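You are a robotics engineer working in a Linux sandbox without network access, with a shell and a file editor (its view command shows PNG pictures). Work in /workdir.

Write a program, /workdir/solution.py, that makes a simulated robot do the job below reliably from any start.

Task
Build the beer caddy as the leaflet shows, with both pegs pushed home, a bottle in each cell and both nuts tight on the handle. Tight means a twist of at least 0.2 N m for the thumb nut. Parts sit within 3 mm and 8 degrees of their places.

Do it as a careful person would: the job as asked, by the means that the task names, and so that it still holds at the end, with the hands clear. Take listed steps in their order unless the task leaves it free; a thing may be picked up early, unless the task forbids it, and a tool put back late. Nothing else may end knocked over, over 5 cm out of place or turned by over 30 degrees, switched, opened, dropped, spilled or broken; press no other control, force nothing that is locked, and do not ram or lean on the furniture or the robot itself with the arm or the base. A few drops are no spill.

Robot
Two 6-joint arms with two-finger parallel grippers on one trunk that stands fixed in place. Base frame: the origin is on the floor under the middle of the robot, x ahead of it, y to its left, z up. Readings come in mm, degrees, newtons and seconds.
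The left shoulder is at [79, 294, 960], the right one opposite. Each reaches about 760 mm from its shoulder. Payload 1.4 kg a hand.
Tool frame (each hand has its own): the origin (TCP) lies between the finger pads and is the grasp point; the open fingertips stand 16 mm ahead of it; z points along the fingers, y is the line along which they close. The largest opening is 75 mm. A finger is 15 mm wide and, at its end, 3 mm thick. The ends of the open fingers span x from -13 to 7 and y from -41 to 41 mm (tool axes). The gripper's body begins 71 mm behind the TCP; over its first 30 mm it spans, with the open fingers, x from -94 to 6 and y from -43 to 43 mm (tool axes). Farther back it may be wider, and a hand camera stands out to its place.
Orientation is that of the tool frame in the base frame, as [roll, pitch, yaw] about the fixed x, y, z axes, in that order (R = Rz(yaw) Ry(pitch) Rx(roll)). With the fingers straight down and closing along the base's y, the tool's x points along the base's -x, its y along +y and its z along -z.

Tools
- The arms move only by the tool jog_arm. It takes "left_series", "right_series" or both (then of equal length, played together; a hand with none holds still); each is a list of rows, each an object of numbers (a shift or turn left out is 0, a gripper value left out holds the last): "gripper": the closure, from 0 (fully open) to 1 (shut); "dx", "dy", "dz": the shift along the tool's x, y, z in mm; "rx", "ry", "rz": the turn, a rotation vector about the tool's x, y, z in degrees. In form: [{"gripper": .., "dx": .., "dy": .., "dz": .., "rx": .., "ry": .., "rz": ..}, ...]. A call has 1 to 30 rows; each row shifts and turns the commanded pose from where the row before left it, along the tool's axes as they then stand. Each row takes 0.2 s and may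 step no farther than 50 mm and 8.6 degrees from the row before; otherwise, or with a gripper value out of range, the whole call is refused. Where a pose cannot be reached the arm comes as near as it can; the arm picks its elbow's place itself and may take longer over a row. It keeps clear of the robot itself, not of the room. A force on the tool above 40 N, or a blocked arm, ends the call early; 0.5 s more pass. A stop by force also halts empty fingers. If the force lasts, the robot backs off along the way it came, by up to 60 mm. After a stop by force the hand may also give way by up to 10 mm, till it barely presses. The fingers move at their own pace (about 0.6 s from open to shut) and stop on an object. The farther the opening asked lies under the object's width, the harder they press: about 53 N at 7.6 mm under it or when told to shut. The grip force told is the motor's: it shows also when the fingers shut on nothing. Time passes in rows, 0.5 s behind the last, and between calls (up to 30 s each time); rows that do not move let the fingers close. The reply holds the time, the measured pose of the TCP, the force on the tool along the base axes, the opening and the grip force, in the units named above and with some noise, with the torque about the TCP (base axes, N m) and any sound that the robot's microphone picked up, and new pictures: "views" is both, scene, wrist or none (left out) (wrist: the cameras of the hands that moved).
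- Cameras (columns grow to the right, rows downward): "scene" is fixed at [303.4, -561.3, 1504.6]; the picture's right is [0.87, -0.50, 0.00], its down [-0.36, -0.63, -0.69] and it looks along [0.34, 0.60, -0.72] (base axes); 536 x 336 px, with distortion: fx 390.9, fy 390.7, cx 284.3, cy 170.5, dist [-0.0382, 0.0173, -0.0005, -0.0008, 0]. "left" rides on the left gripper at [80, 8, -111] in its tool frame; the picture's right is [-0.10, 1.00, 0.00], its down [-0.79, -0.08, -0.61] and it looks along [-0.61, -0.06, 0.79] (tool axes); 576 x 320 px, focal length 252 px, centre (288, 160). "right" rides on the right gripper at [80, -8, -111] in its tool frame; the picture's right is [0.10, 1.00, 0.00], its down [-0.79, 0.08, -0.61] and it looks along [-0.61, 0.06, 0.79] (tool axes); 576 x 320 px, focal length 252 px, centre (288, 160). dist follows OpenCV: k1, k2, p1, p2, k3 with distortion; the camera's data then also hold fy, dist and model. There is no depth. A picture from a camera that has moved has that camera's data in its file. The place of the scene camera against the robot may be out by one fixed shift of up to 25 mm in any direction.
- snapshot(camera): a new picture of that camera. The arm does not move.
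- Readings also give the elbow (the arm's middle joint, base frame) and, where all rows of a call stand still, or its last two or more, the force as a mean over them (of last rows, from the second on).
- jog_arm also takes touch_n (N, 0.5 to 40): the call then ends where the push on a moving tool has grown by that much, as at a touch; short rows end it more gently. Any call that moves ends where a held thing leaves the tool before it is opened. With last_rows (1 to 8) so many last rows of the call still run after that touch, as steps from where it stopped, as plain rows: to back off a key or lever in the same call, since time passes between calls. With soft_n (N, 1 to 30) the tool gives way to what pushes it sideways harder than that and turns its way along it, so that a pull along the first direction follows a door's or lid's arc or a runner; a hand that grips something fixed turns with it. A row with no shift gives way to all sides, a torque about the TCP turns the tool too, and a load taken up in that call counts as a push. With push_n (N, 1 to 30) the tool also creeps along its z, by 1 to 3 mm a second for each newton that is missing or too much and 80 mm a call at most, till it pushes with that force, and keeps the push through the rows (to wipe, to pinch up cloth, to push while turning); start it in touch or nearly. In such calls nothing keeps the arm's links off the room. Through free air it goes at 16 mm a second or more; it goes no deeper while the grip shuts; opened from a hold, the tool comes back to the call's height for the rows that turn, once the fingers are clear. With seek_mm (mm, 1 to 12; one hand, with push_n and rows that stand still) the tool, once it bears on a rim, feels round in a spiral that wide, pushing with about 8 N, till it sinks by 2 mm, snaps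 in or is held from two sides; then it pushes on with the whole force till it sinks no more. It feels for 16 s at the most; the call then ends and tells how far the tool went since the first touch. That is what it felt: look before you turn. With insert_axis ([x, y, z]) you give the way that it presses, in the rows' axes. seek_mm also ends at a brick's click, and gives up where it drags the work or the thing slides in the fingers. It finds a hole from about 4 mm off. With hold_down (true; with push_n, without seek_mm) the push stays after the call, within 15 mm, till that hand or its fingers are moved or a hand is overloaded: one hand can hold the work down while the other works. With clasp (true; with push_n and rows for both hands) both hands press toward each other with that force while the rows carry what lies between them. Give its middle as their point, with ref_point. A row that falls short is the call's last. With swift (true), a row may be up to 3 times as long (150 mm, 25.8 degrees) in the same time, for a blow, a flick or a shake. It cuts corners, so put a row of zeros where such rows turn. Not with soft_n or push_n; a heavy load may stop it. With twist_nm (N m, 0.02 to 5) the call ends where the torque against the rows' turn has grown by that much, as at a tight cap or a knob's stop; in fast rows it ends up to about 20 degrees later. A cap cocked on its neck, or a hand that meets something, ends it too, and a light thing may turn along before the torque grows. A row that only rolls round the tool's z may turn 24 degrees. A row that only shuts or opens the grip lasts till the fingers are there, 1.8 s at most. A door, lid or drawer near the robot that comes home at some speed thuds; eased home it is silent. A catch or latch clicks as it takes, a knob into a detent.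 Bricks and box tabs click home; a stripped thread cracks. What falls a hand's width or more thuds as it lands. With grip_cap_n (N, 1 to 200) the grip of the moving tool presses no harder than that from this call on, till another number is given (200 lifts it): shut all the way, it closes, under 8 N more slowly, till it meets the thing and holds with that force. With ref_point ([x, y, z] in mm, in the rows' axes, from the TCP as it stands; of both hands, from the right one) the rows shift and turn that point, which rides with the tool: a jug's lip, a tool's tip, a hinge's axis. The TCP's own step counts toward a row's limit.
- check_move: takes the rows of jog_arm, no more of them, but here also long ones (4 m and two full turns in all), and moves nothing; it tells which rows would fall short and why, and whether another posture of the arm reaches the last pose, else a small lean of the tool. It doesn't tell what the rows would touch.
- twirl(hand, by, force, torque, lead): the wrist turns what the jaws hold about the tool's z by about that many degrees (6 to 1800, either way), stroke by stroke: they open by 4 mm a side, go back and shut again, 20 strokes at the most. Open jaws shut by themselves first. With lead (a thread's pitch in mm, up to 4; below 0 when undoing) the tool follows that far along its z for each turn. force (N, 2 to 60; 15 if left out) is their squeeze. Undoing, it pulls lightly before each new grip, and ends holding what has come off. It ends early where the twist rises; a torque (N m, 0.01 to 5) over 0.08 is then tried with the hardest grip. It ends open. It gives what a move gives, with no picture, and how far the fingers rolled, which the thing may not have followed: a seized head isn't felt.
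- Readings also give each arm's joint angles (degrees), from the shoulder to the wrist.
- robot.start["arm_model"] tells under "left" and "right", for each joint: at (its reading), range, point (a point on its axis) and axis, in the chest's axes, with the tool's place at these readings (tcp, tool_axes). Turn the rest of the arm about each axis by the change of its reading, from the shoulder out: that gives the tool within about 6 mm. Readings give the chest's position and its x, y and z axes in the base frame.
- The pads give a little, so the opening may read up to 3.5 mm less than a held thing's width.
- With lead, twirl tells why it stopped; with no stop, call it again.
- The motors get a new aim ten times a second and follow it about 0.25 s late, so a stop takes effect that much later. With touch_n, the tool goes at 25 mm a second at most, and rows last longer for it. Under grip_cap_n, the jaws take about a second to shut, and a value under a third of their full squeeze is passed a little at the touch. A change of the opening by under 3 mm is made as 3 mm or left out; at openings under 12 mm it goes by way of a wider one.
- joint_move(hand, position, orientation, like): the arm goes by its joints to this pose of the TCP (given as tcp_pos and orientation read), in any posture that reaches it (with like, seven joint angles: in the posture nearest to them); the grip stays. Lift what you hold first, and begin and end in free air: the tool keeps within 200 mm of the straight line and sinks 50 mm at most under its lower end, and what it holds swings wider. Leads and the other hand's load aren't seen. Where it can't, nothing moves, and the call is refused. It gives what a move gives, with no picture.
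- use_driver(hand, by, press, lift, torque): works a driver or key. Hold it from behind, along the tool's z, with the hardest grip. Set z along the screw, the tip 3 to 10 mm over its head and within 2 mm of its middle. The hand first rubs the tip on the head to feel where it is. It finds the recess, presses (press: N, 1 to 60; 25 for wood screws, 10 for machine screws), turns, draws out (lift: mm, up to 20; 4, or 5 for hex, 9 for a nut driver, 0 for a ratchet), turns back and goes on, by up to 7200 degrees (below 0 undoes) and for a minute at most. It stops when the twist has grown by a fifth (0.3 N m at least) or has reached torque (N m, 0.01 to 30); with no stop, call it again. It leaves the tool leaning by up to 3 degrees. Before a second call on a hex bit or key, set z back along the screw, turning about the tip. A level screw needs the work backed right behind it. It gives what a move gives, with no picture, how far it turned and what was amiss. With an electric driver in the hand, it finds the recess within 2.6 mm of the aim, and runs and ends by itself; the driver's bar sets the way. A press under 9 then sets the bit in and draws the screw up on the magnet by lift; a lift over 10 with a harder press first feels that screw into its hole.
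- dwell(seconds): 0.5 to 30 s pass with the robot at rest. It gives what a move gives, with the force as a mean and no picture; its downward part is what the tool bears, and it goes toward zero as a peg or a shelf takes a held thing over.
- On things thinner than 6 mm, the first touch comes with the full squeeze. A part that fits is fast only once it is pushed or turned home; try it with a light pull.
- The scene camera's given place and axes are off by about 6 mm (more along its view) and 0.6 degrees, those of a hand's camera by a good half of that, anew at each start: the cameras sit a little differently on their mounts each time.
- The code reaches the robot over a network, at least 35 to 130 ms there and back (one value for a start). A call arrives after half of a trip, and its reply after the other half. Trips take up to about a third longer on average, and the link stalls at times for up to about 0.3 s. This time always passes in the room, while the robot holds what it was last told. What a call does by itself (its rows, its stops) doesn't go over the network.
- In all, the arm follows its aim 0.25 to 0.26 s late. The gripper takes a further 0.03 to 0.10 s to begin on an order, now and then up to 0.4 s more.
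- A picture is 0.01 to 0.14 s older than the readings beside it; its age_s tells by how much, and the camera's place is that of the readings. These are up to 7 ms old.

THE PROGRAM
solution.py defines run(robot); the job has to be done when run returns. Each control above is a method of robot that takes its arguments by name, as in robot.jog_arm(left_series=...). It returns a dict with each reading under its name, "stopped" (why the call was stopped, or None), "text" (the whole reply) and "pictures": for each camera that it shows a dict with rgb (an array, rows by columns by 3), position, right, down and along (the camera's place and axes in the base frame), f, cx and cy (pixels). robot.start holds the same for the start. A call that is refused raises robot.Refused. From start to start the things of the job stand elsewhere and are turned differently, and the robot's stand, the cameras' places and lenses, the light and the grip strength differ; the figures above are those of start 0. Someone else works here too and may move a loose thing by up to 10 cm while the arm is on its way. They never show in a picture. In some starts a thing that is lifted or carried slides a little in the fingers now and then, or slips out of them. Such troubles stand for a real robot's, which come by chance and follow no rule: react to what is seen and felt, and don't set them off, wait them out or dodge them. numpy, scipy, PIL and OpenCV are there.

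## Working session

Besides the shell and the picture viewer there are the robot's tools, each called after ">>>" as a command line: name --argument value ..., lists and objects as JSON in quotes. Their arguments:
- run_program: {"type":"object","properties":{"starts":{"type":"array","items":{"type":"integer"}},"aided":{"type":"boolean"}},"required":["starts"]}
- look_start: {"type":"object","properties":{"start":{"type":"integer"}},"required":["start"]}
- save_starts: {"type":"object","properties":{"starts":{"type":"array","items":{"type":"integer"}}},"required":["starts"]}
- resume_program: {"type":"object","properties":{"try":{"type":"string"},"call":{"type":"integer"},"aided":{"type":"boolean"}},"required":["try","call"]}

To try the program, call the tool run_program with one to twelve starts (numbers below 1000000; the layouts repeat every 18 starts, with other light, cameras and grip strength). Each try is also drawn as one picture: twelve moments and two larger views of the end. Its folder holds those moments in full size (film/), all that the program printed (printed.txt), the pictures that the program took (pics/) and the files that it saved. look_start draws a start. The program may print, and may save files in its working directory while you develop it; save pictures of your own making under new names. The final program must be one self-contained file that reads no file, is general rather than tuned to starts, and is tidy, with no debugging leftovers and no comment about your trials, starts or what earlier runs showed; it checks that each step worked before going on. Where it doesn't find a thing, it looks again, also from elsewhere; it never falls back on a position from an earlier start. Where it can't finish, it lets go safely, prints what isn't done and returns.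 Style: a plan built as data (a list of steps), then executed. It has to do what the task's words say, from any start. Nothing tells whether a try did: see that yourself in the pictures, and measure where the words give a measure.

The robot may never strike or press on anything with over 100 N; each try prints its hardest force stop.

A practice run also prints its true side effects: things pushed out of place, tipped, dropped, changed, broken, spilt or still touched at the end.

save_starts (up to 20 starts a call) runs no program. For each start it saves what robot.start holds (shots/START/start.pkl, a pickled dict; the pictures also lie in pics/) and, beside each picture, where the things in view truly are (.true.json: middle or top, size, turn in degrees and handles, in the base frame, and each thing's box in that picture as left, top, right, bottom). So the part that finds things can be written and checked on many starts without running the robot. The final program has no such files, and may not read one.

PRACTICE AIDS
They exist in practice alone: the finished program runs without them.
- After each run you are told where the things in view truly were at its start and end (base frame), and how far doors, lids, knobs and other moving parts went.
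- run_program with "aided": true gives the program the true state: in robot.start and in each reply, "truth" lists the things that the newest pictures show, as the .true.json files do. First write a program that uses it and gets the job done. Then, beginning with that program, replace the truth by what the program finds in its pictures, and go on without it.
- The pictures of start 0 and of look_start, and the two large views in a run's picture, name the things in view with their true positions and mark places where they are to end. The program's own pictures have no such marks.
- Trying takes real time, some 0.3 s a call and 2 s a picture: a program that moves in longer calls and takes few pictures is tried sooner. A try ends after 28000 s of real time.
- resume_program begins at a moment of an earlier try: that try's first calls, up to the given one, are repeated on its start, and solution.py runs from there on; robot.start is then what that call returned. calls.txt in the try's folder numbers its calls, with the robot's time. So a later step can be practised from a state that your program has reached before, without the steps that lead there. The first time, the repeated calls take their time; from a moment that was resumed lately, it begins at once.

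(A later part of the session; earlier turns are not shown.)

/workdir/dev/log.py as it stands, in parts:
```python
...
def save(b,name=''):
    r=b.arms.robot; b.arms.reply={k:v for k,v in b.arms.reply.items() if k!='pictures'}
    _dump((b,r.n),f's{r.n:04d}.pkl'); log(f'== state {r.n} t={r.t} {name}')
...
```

```bash
cd /workdir; grep -n "still home" solution.py; grep -n "^def " solution.py | tail -60
```

```text
2918:    *(Step("make sure that a peg is still home", Builder.add, [seat]) for seat in PEG_SEATS),
982:def doubt_between(world, thing, base, point):
987:def is_adrift(world, hand):
993:def try_guess(world, hand, view, sought, pose, colour_score):
1024:def missing(world):
1030:def doubtful(world):
1034:def find_missing(world, hand, view):
1052:def change_lie(world, hand, view, thing):
1069:def change_lean(world, hand, view, thing, agreed):
1085:def is_loose(thing):
1089:def members(world, root):
1093:def root_of(world, thing):
1098:def mean_score(scores, things):
1104:def unsettle(world, root, mm):
1112:def fit_widely(world, hand, view, group, flex=0.0):
1140:def refind(world, hand, view, root):
1155:def fit_together(world, hand, view, things):
1170:def absorb(world, hand, view, watched=()):
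1222:def unseen_bodies(world):
1233:def skin(shape, spacing):
1246:def skins(bodies, spacing=11.0):
1422:def shortened(way, reach, random):
1518:def torques(places, axes, point, force):
1522:def own_weight(tool, places, axes):
1529:def eased(count):
1534:def stretch(start, end, mm, degrees=3.0):
1541:def row(before, after):
1695:def pinch(x, y, tip_z, yaw, pitch):
1703:def peg_pinch(yaw, pitch):
1767:def holds(kind, opening):
1774:def short_of(seat, mm):
1779:def left_to_go(seat, pose):
1783:def is_started(seat, pose):
1789:def is_lodged(seat, pose):
1794:def occupant(world, seat):
1799:def lodger(world, seat):
1805:def best_half(room, poses, tools_for, margin=None, bend=0.0):
1825:def alike(kind, pose):
1829:def bench_tools(kind, tool):
1834:def on_bench(room, kind, pose, grip):
1839:def on_caddy(room, floor, seat, grip, margin=None):
1849:def gripper_room(world, hand, kind, **room):
1854:def stock(world, kind):
1859:def moves_to(world, seat, floor_pose, things, **room):
1878:def rehearse(world, floor, site, seats):
1892:def arm_space(world, hand, kind, tools):
1898:def usual_site(world, for_pegs):
1906:def site_at(world, x, y, yaw):
1911:def sites_for(world, floor, seats, for_pegs):
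1936:def slides_between(world, floor, start, site):
1969:def route_to(world, floor, sites):
1992:def takes_of(room, kind, pose, thing=None, spares=True):
1999:def room_beside(world, hand, thing, site):
2005:def within_grasp(world, thing, site=None):
2011:def free_spots(world, thing, taboo, tilt=np.eye(3)):
2025:def parking_for(world, thing, taboo, uses, needed, site):
2053:def toppled(kind, spot):
2060:def tipping_for(world, thing, taboo):
2075:def stroke_round(world, nut):
2922:def seats_from(number):
2926:def run(robot):
```

```bash
cd /workdir; ls runs/056_start91/pics | grep png | sort -n | tail -64 | tr '\n' ' '; echo; python - <<'E'
from PIL import Image, ImageDraw
import glob,os
ims=[]
for s in [83,84,85,86,87,88,89,90,92,93,94]:
    f=f'runs/056_start{s}/film.png'
    im=Image.open(f).convert('RGB'); print(s,im.size)
E
grep -n "def add" solution.py; sed -n '2895,2932p' solution.py
```

```text
1445_left.png 1446_right.png 1448_left.png 1450_right.png 1453_right.png 1461_left.png 1462_right.png 1463_left.png 1464_right.png 1467_left.png 1469_right.png 1470_left.png 1471_right.png 1474_left.png 1477_right.png 1479_left.png 1482_right.png 1484_left.png 1486_left.png 1494_left.png 1495_right.png 1497_right.png 1498_left.png 1499_right.png 1504_left.png 1505_right.png 1506_left.png 1507_right.png 1509_left.png 1511_right.png 1514_left.png 1515_left.png 1517_left.png 1518_right.png 1520_right.png 1521_left.png 1522_left.png 1523_right.png 1524_left.png 1525_left.png 1526_right.png 1527_left.png 1528_left.png 1529_right.png 1530_left.png 1531_left.png 1532_right.png 1533_left.png 1534_left.png 1535_right.png 1536_left.png 1537_left.png 1538_right.png 1539_left.png 1540_left.png 1541_right.png 1542_left.png 1543_left.png 1544_right.png 1545_left.png 1546_left.png 1547_right.png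 1548_left.png 1549_right.png 
83 (1280, 1000)
84 (1280, 1000)
85 (1280, 1000)
86 (1280, 1000)
87 (1280, 1000)
88 (1280, 1000)
89 (1280, 1000)
90 (1280, 1000)
92 (1280, 1000)
93 (1280, 1000)
94 (1280, 1000)
704:    def add(self, kind, pose, deviations, parent=None):
2776:    def add(self, seats):
                    action()


# ---------------------------------------------------------------- the plan

# A step: its title, what does it, and the seats that it serves; the action also gets the seats of the later steps.
Step = namedtuple("Step", "title action seats")
PLAN = [
    Step("find the parts", Builder.survey, []),
    Step("slide the floor to where each arm gets at one end", Builder.move_caddy, []),
    *(Step("stand an end board in the floor", Builder.add, [seat]) for seat in BOARD_SEATS),
    *(Step("push a peg home", Builder.add, [seat]) for seat in PEG_SEATS),
    Step("slide the caddy close before the robot", Builder.move_caddy, []),
    *(Step("slide a slat into the grooves", Builder.add, [seat]) for seat in SLAT_SEATS),
    Step("stand the notched divider in its slot", Builder.add, [NOTCHED_SEAT]),
    Step("cross it with the forked divider", Builder.add, [FORKED_SEAT]),
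    *(Step("make sure that a peg has stayed home", Builder.add, [seat]) for seat in PEG_SEATS),
    *(Step("put a bottle into a cell", Builder.add, [seat]) for seat in BOTTLE_SEATS),
    Step("lay the handle over the studs", Builder.add, [HANDLE_SEAT]),
    *(Step("set a nut on its stud", Builder.add, [seat]) for seat in NUT_SEATS),
    *(Step("screw a nut tight", Builder.tighten, [seat]) for seat in NUT_SEATS),
    Step("make sure that the first nut is still tight", Builder.tighten, NUT_SEATS[:1]),
    *(Step("make sure that a peg is still home", Builder.add, [seat]) for seat in PEG_SEATS),
]


def seats_from(number):
    return [seat for step in PLAN[number:] for seat in step.seats]


def run(robot):
    builder = Builder(robot)
    for number, step in enumerate(PLAN):
        if not builder.carry_out(step, seats_from(number)):
            print("Not done: " + "; ".join(step.title for step in PLAN[number:]))
            break
    builder.clear_hands()
```

View /workdir/runs/056_start94/film.png

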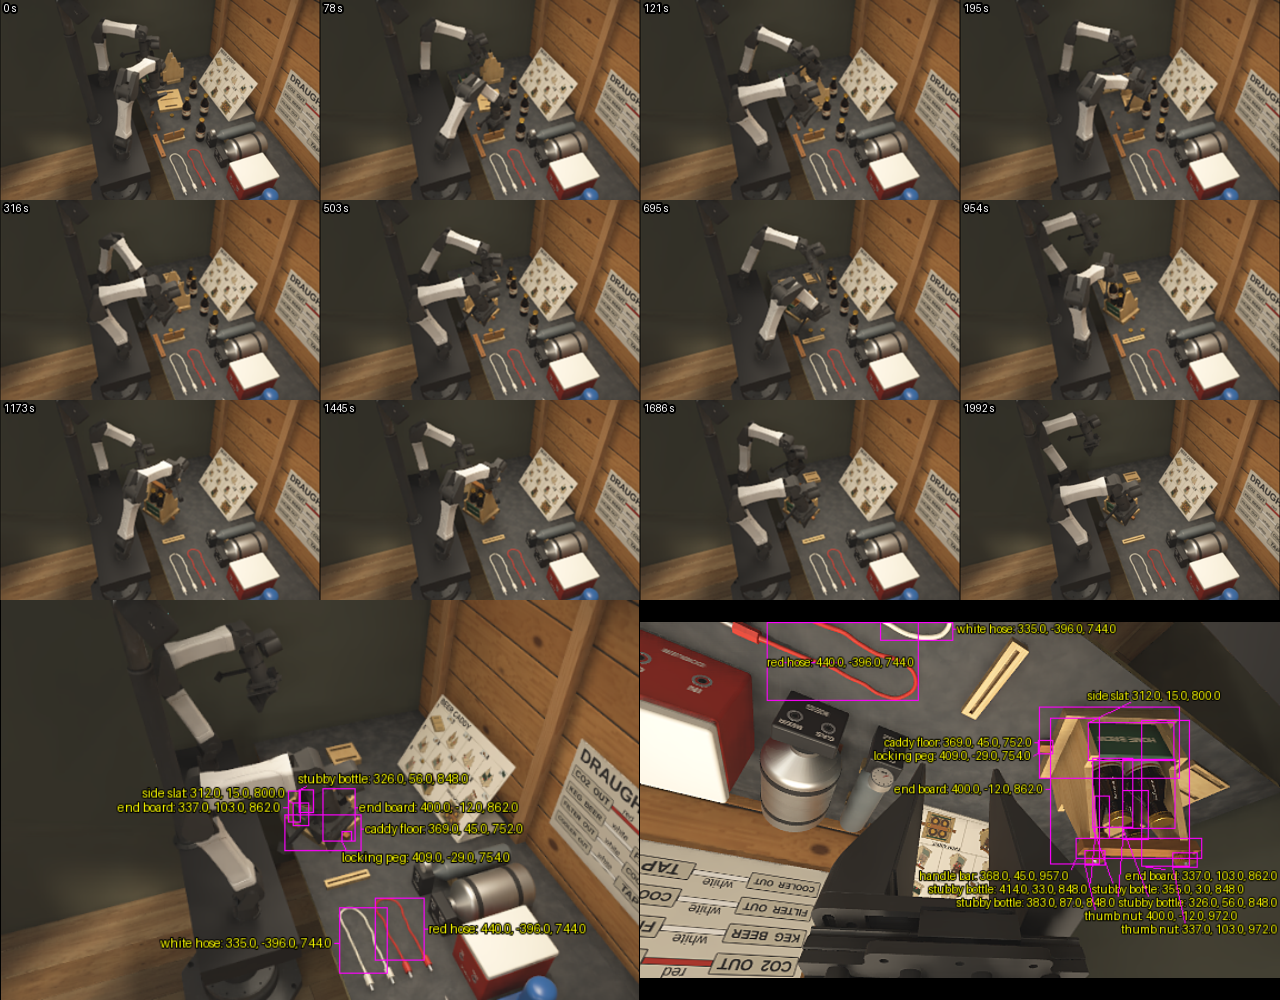

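```bash
cd /workdir; python - <<'E'
from PIL import Image, ImageDraw
S=[83,84,85,86,87,88,89,90,92,93]
for k,part in enumerate([S[:5],S[5:]]):
    W=Image.new('RGB',(1280,400*5))
    for i,s in enumerate(part):
        im=Image.open(f'runs/056_start{s}/film.png').convert('RGB').crop((0,600,1280,1000))
        ImageDraw.Draw(im).text((5,5),f'start {s}',fill='white')
        W.paste(im,(0,400*i))
    W.save(f'v/ends056_{k}.png')
N=['1484_left','1486_left','1494_left','1495_right','1498_left','1499_right','1504_left','1506_left','1507_right','1509_left','1514_left','1515_left','1517_left','1518_right','1521_left']
W=Image.new('RGB',(576*3,320*5))
for i,n in enumerate(N):
    im=Image.open(f'runs/056_start91/pics/{n}.png').convert('RGB')
    ImageDraw.Draw(im).text((5,5),n,fill='yellow')
    W.paste(im,(576*(i%3),320*(i//3)))
W.save('v/fail91.png')
E
```

```text
(no output)
```

View /workdir/v/ends056_0.png

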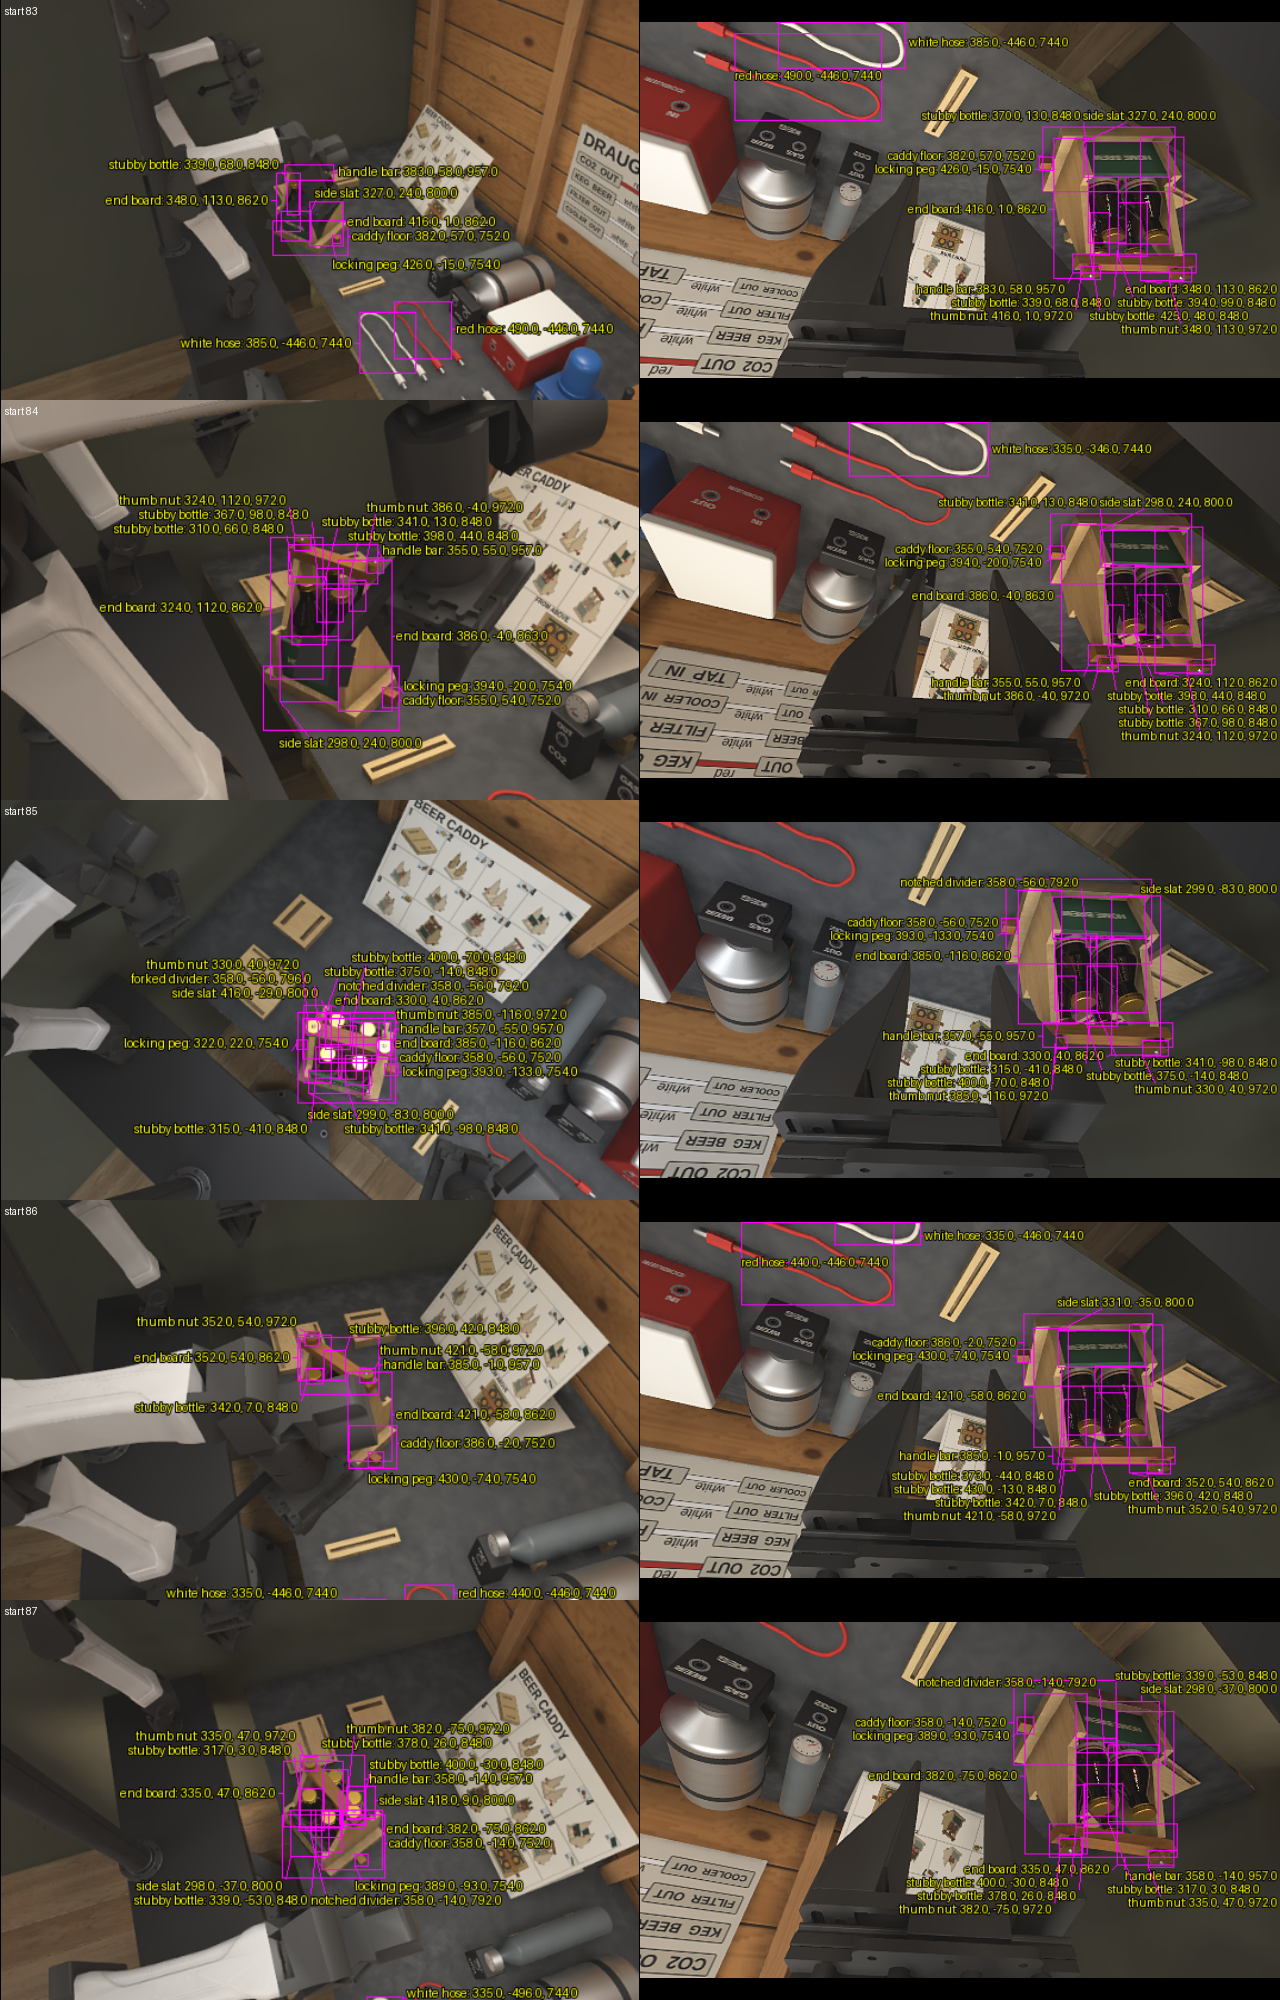

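View /workdir/v/ends056_1.png

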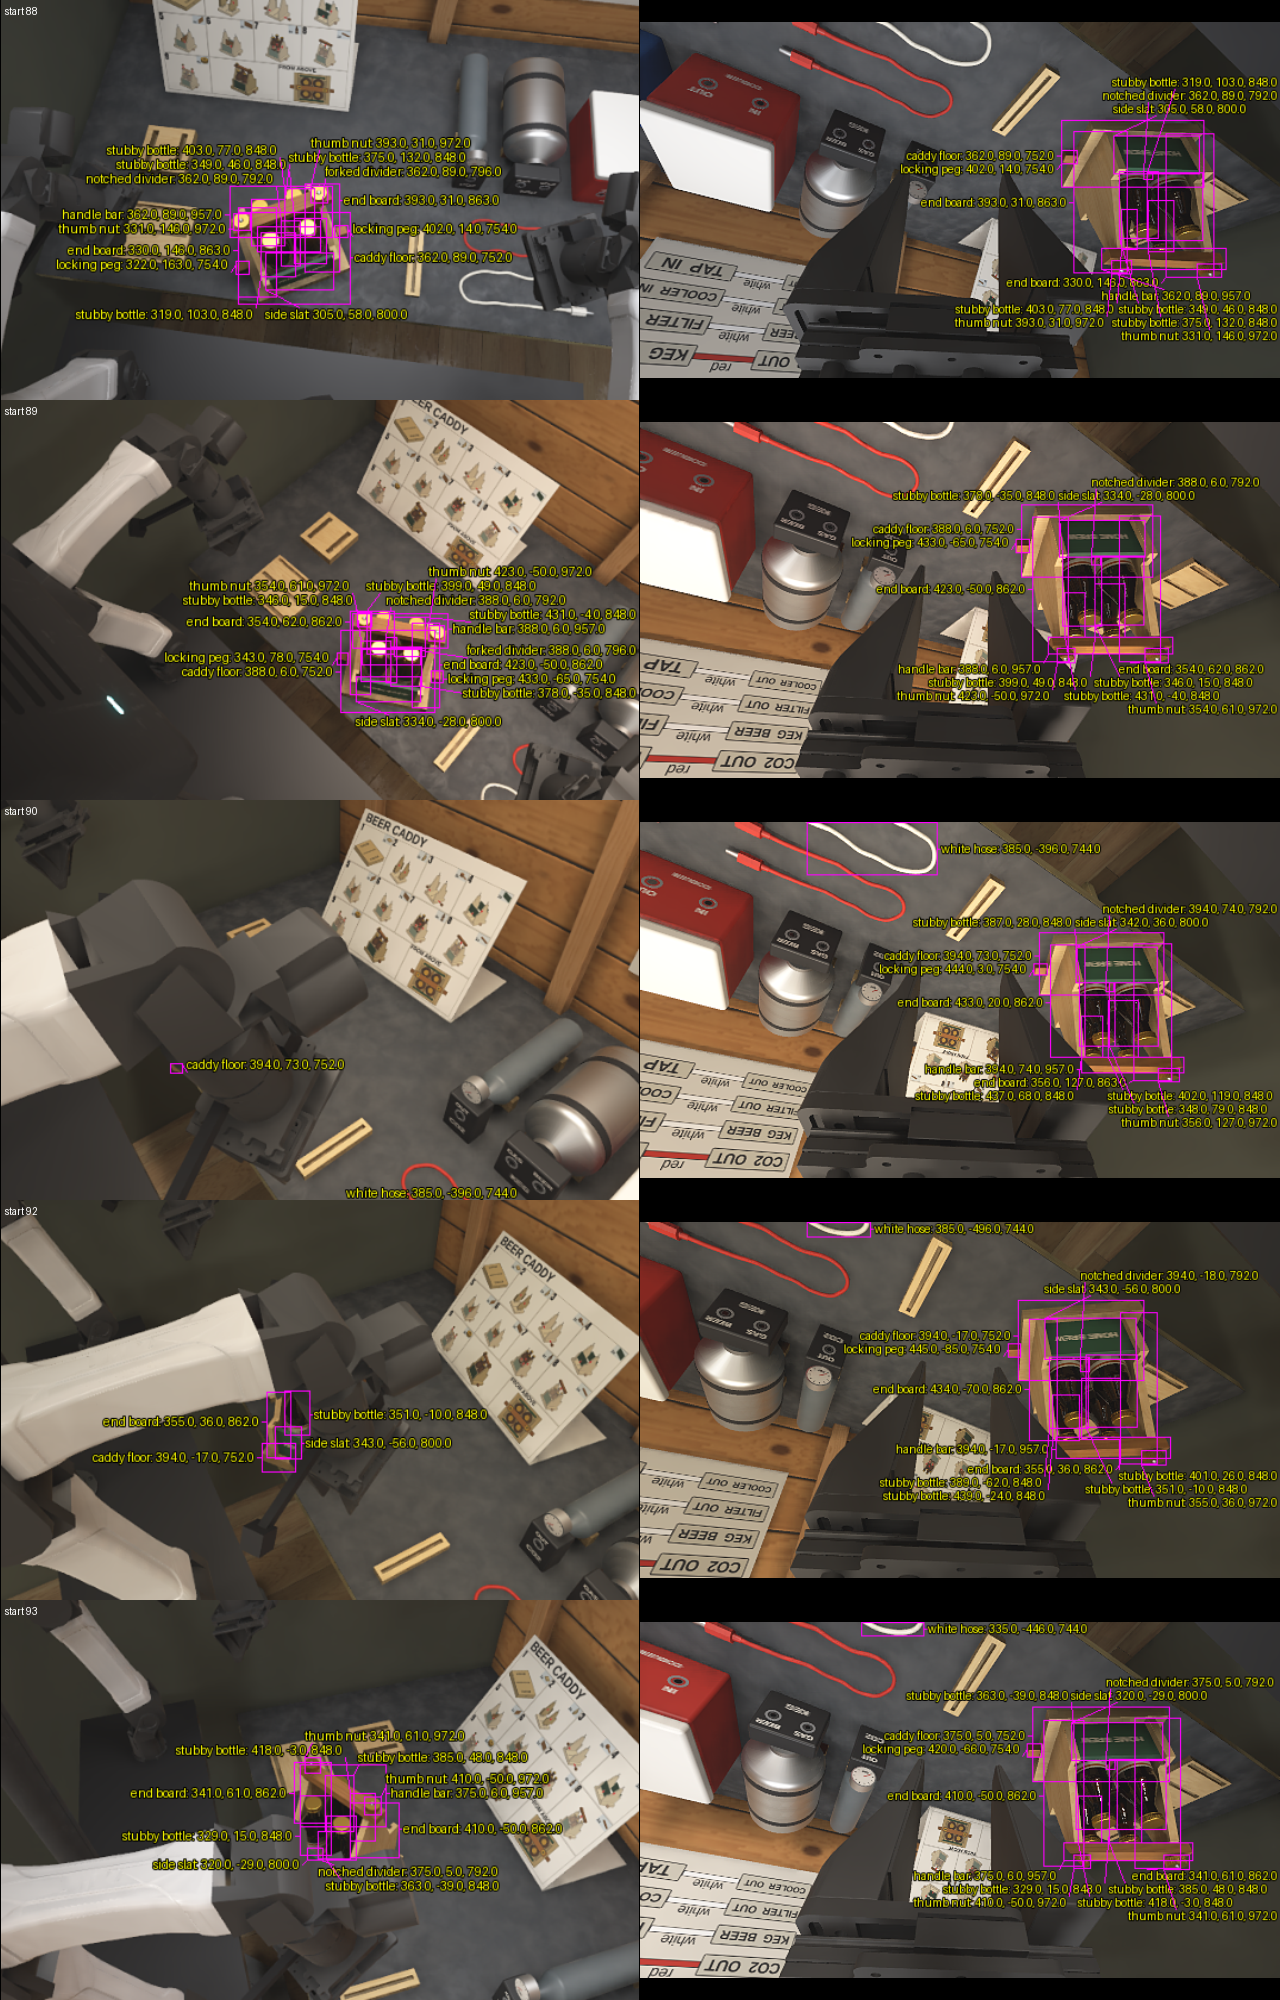

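View /workdir/v/fail91.png

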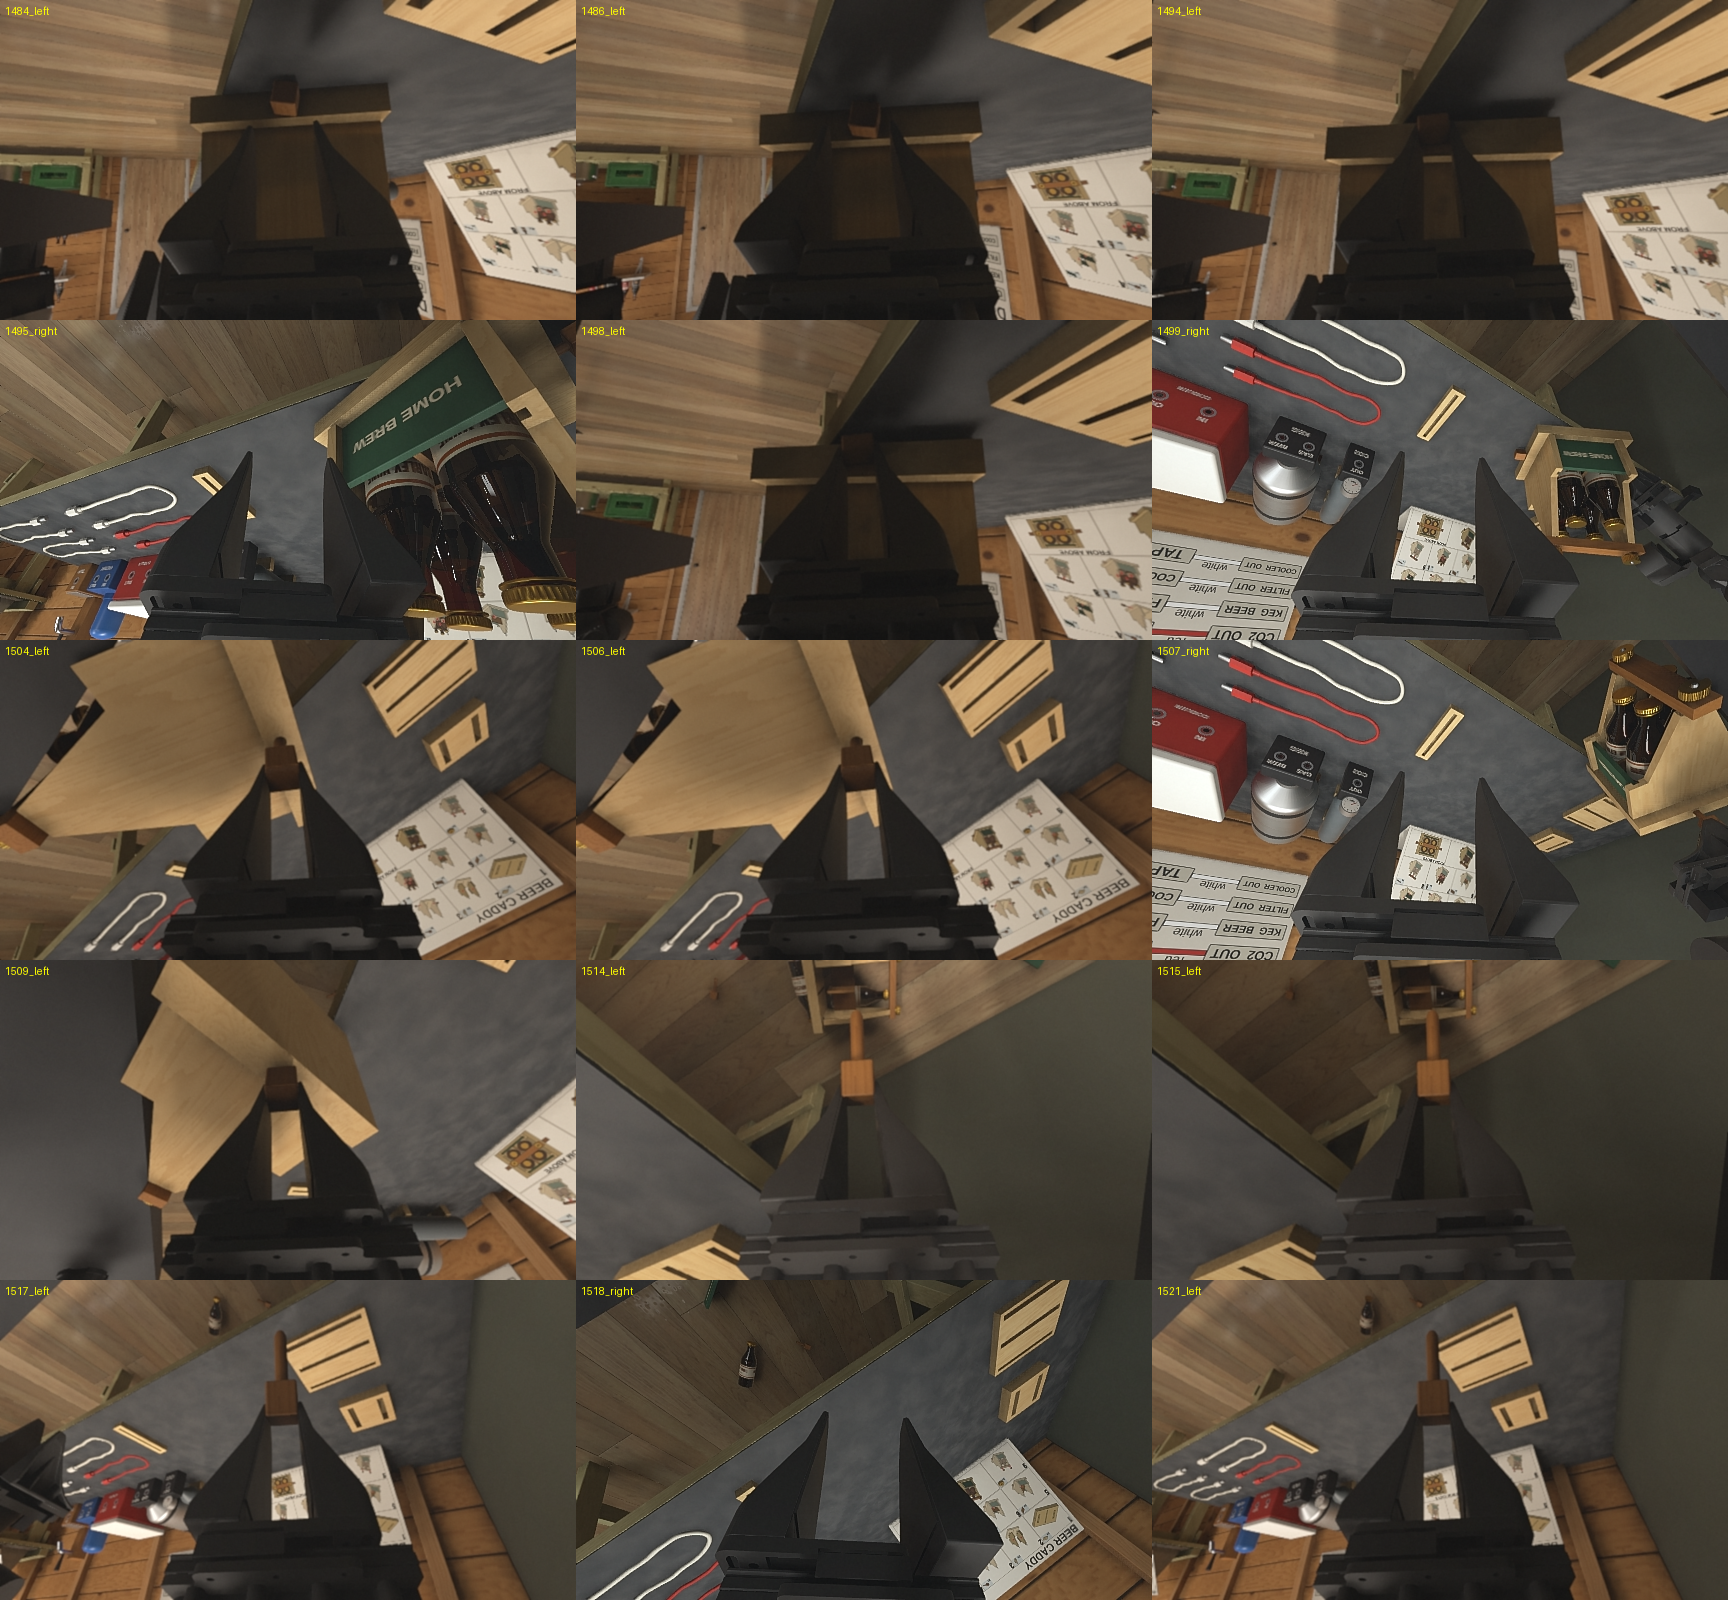

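```bash
cd /workdir; sed -n '2770,2897p' solution.py; grep -n "    def " solution.py | sed -n '/2[0-9][0-9][0-9]:/p' | tail -70
```

```text
        way = self.fit(hand, thing, seats[0])
        self.leave(hand, thing, way)
        if thing.kind == "bottle":
            self.centre(hand, thing, way)
        self.arms.withdraw(hand)

    def add(self, seats):
        """Fits a part to the first of the seats, unless one sits there as it should."""
        world, seat = self.world, seats[0]
        thing = occupant(world, seat)
        if thing and self.sits(thing, seat):
            return
        past = lodger(world, seat) and left_to_go(seat, thing.pose) < 14  # so it is through its board already
        if seat.through and not past and not any(map(world.held, HANDS)):
            self.add([seat.through, *seats])
        self.free_hands(None if thing else seat.kind)
        self.bring(seats)
        if not self.sits(occupant(world, seat), seat):
            raise Changed(f"the {seat.kind} sits badly")


# ---------------------------------------------------------------- the nuts, and coping with mishaps

TIGHT = 0.2  # N m; a nut counts as tight once the twists read on it exceed this by as much again in all
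PATIENCE = 700  # s after which a step that keeps failing is not tried again


class Builder(Fitter):
    """Adds the steps that are more than fitting one part."""

    def turn_nut(self, hand, nut, tools):
        """Leads the shut hand through the poses of a stroke, a few at a time; yields the twist (N m) each time.

        It shows both in the torque reading and in how far the soft wrist trails. The pads soon roll
        off a tight nut, so a stroke begins with single poses and ends once they have."""
        world, arms = self.world, self.arms
        down = apply(inv(tools[0]), world.pose(nut)[:3, 3]), -1.5 * UP
        for part in np.split(tools, [1, 2, 3, *range(4, len(tools) - 1, 3)])[1:]:
            if not holds("nut", world.opening[hand]):
                return
            joints = [world.joints_to(hand, tool) for tool in [*part, part[-1]]]
            try:
                arms.send({hand: arms.steer(hand, joints, [down] * len(joints))[0]})
            except Stopped:
                return
            trailing = STIFFNESS[5] * (difference(part[-1], arms.tool(hand))[1][2] - 0.6)
            yield (trailing + arms.reply[hand + "_ft_torque"][2]) / 2

    def tighten(self, seats):
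        """Turns a nut down its stud, stroke by stroke, until it is tight on the handle."""
        world, arms, nut = self.world, self.arms, occupant(self.world, seats[0])
        stroke, opening = stroke_round(world, nut), HANDLING["nut"].width + HANDLING["nut"].play
        if stroke is None:
            self.move_caddy(seats)
            raise Changed("no hand could turn the nut")
        hand, grip, turns = stroke
        hole = world.all("handle")[0].pose @ inv(HANDLE_SEAT.pose)
        hole = min((apply(hole, seat.pose[:3, 3]) for seat in NUT_SEATS), key=lambda place: norm(place - nut.pose[:3, 3]))
        world.put(nut, self.floor, flat(*hole[:2], nut.pose[2, 3]), spread(0.3, z=1.0, tilt=0.5))

        def tools(step=7.2):
            return [flat(*world.pose(nut)[:3, 3], turn) @ grip for turn in np.arange(turns[0], turns[-1] - 1, -step)]

        self.reach(hand, [backed(tools()[0], 25)] + tools(30), opening)
        surplus = 0.0
        for count in range(60):
            for mm in (15, 0)[count > 0:]:
                world.loosen(nut, [0, 0, 0.5, 0, 0, 0])
                self.look(hand, [nut])
                arms.settle(hand, backed(tools()[0], mm), 1.5, 2)
            arms.grip(hand, 0)
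            for twist in self.turn_nut(hand, nut, tools()):
                surplus += max(twist - TIGHT, 0)
                if surplus > TIGHT:
                    break
            arms.grip(hand, opening)
            self.touched(0.3)
            if surplus > TIGHT:
                arms.withdraw(hand)
                if self.sits(nut, seats[0], 3.0):
                    return
                raise Changed("the nut has seized above the handle")
            reached = np.argmin([norm(difference(tool, arms.tool(hand))[1]) for tool in tools(8)])
            arms.follow(hand, [world.joints_to(hand, tool) for tool in tools(8)[reached::-1]], free=False)
        raise Trouble("the nut does not get tight")

    def recover(self, kind=None, afresh=False):
        """After a mishap: draws the hands back, looks again and sets down what is not of the kind needed next.

        afresh: what has been learnt about the arms and their grips is put in doubt."""
        for hand in HANDS:
            self.check_grip(hand)
            self.back_out(hand)
            if afresh and self.world.held(hand):
                self.note_grip(hand, self.world.held(hand), doubt=2.0)
        if afresh:
            self.world.distrust()
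        self.touched(2.0)
        for hand in HANDS:
            self.arms.withdraw(hand)
            self.look(hand)
            if any(floor.misses for floor in self.world.all("floor")):
                self.rest(hand)
        if any(map(self.world.held, HANDS)):  # a loaded hand has no way while a bottle may stand anywhere
            self.find(None)
        self.free_hands(kind)

    def carry_out(self, step, seats):
        """Does a step, trying again after each mishap and accepting less and less room; tells whether it is done."""
        self.world.margin, deadline = 4.0, self.arms.reply["time"] + PATIENCE
        for attempt in itertools.takewhile(lambda _: self.arms.reply["time"] < deadline, range(12)):
            try:
                if attempt:
                    self.recover(seats[0].kind if attempt % 3 else None, afresh=attempt % 3 == 2)
                step.action(self, seats)
                return True
            except Exception as trouble:  # whatever it was, the hands must not be left in the work
                print(f"{step.title}: {trouble}")
                self.world.margin = max(self.world.margin - (1.0 if isinstance(trouble, NoWay) else 0.3), 1.0)
        return False

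    def clear_hands(self):
        """Sets down what is still held and takes both hands away from the work."""
        for hand in HANDS:
            for action in (self.recover, functools.partial(self.rest, hand)):
                    action()

2101:    def __init__(self, robot):
2112:    def floor(self):
2116:    def grid(self):
2119:    def check_grip(self, hand):
2133:    def look(self, hand, watched=(), view=None):
2146:    def go_to_any(self, hand, choices):
2154:    def view_from(self, hand, choices, watched=()):
2157:    def face(self, thing, eye=None):
2164:    def rest(self, hand):
2171:    def make_room(self, hand):
2180:    def reach(self, hand, tools, opening=None):
2194:    def search(self, kinds):
2206:    def find(self, kind):
2226:    def survey(self, _seats):
2243:    def lose(self, thing):
2251:    def confirm(self, hand, thing, least=0.44):
2272:    def grasp(self, move):
2294:    def note_grip(self, hand, thing, slip=np.eye(4), doubt=1.0):
2299:    def take(self, move):
2313:    def release(self, hand, kind):
2319:    def let_go(self, hand, kind):
2323:    def lower(self, move):
2332:    def set_down(self, move):
2340:    def tip_over(self, thing):
2357:    def park(self, thing, taboo=(), uses=None, depth=0):
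2375:    def give_way(self, thing):
2385:    def reserve(self, *stages):
2395:    def slide(self, move):
2409:    def slide_to(self, site):
2426:    def move_caddy(self, seats):
2475:    def __init__(self, seat, pose, signs=(1, 1, 1)):
2482:    def pose(self, togo, shift=np.zeros(3), swing=0.0):
2488:    def togo(self, pose):
2491:    def straighten(self):
2495:    def feeling(self, levels, effort):
2506:    def on_floor(self, thing):
2509:    def tool_to(self, thing, pose):
2513:    def touched(self, mm=0.7):
2521:    def aim_at_studs(self, way):
2527:    def best_way(self, hand, thing, seat):
2537:        def cost(way):
2543:    def doubt_of(self, thing, point):
2548:    def watch(self, hand, thing, way):
2564:    def lead_to(self, hand, thing, way, togo, free=True):
2569:    def press(self, hand, thing, way, steps):
2577:    def review(self, hand, thing, eye):
2584:    def lead_in(self, hand, thing, way, eye):
2611:    def line_up(self, hand, thing, way, eye):
2620:    def fit(self, hand, thing, seat):
2640:    def push_home(self, move):
2652:    def back_out(self, hand):
2667:    def leave(self, hand, thing, way):
2674:    def centre(self, hand, bottle, way):
2692:    def sits(self, thing, seat, within=None):
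2723:    def free_hands(self, kept=None):
2729:    def prepare(self, seats):
2759:    def bring(self, seats):
2776:    def add(self, seats):
2800:    def turn_nut(self, hand, nut, tools):
2818:    def tighten(self, seats):
2830:        def tools(step=7.2):
2856:    def recover(self, kind=None, afresh=False):
2877:    def carry_out(self, step, seats):
2891:    def clear_hands(self):
```

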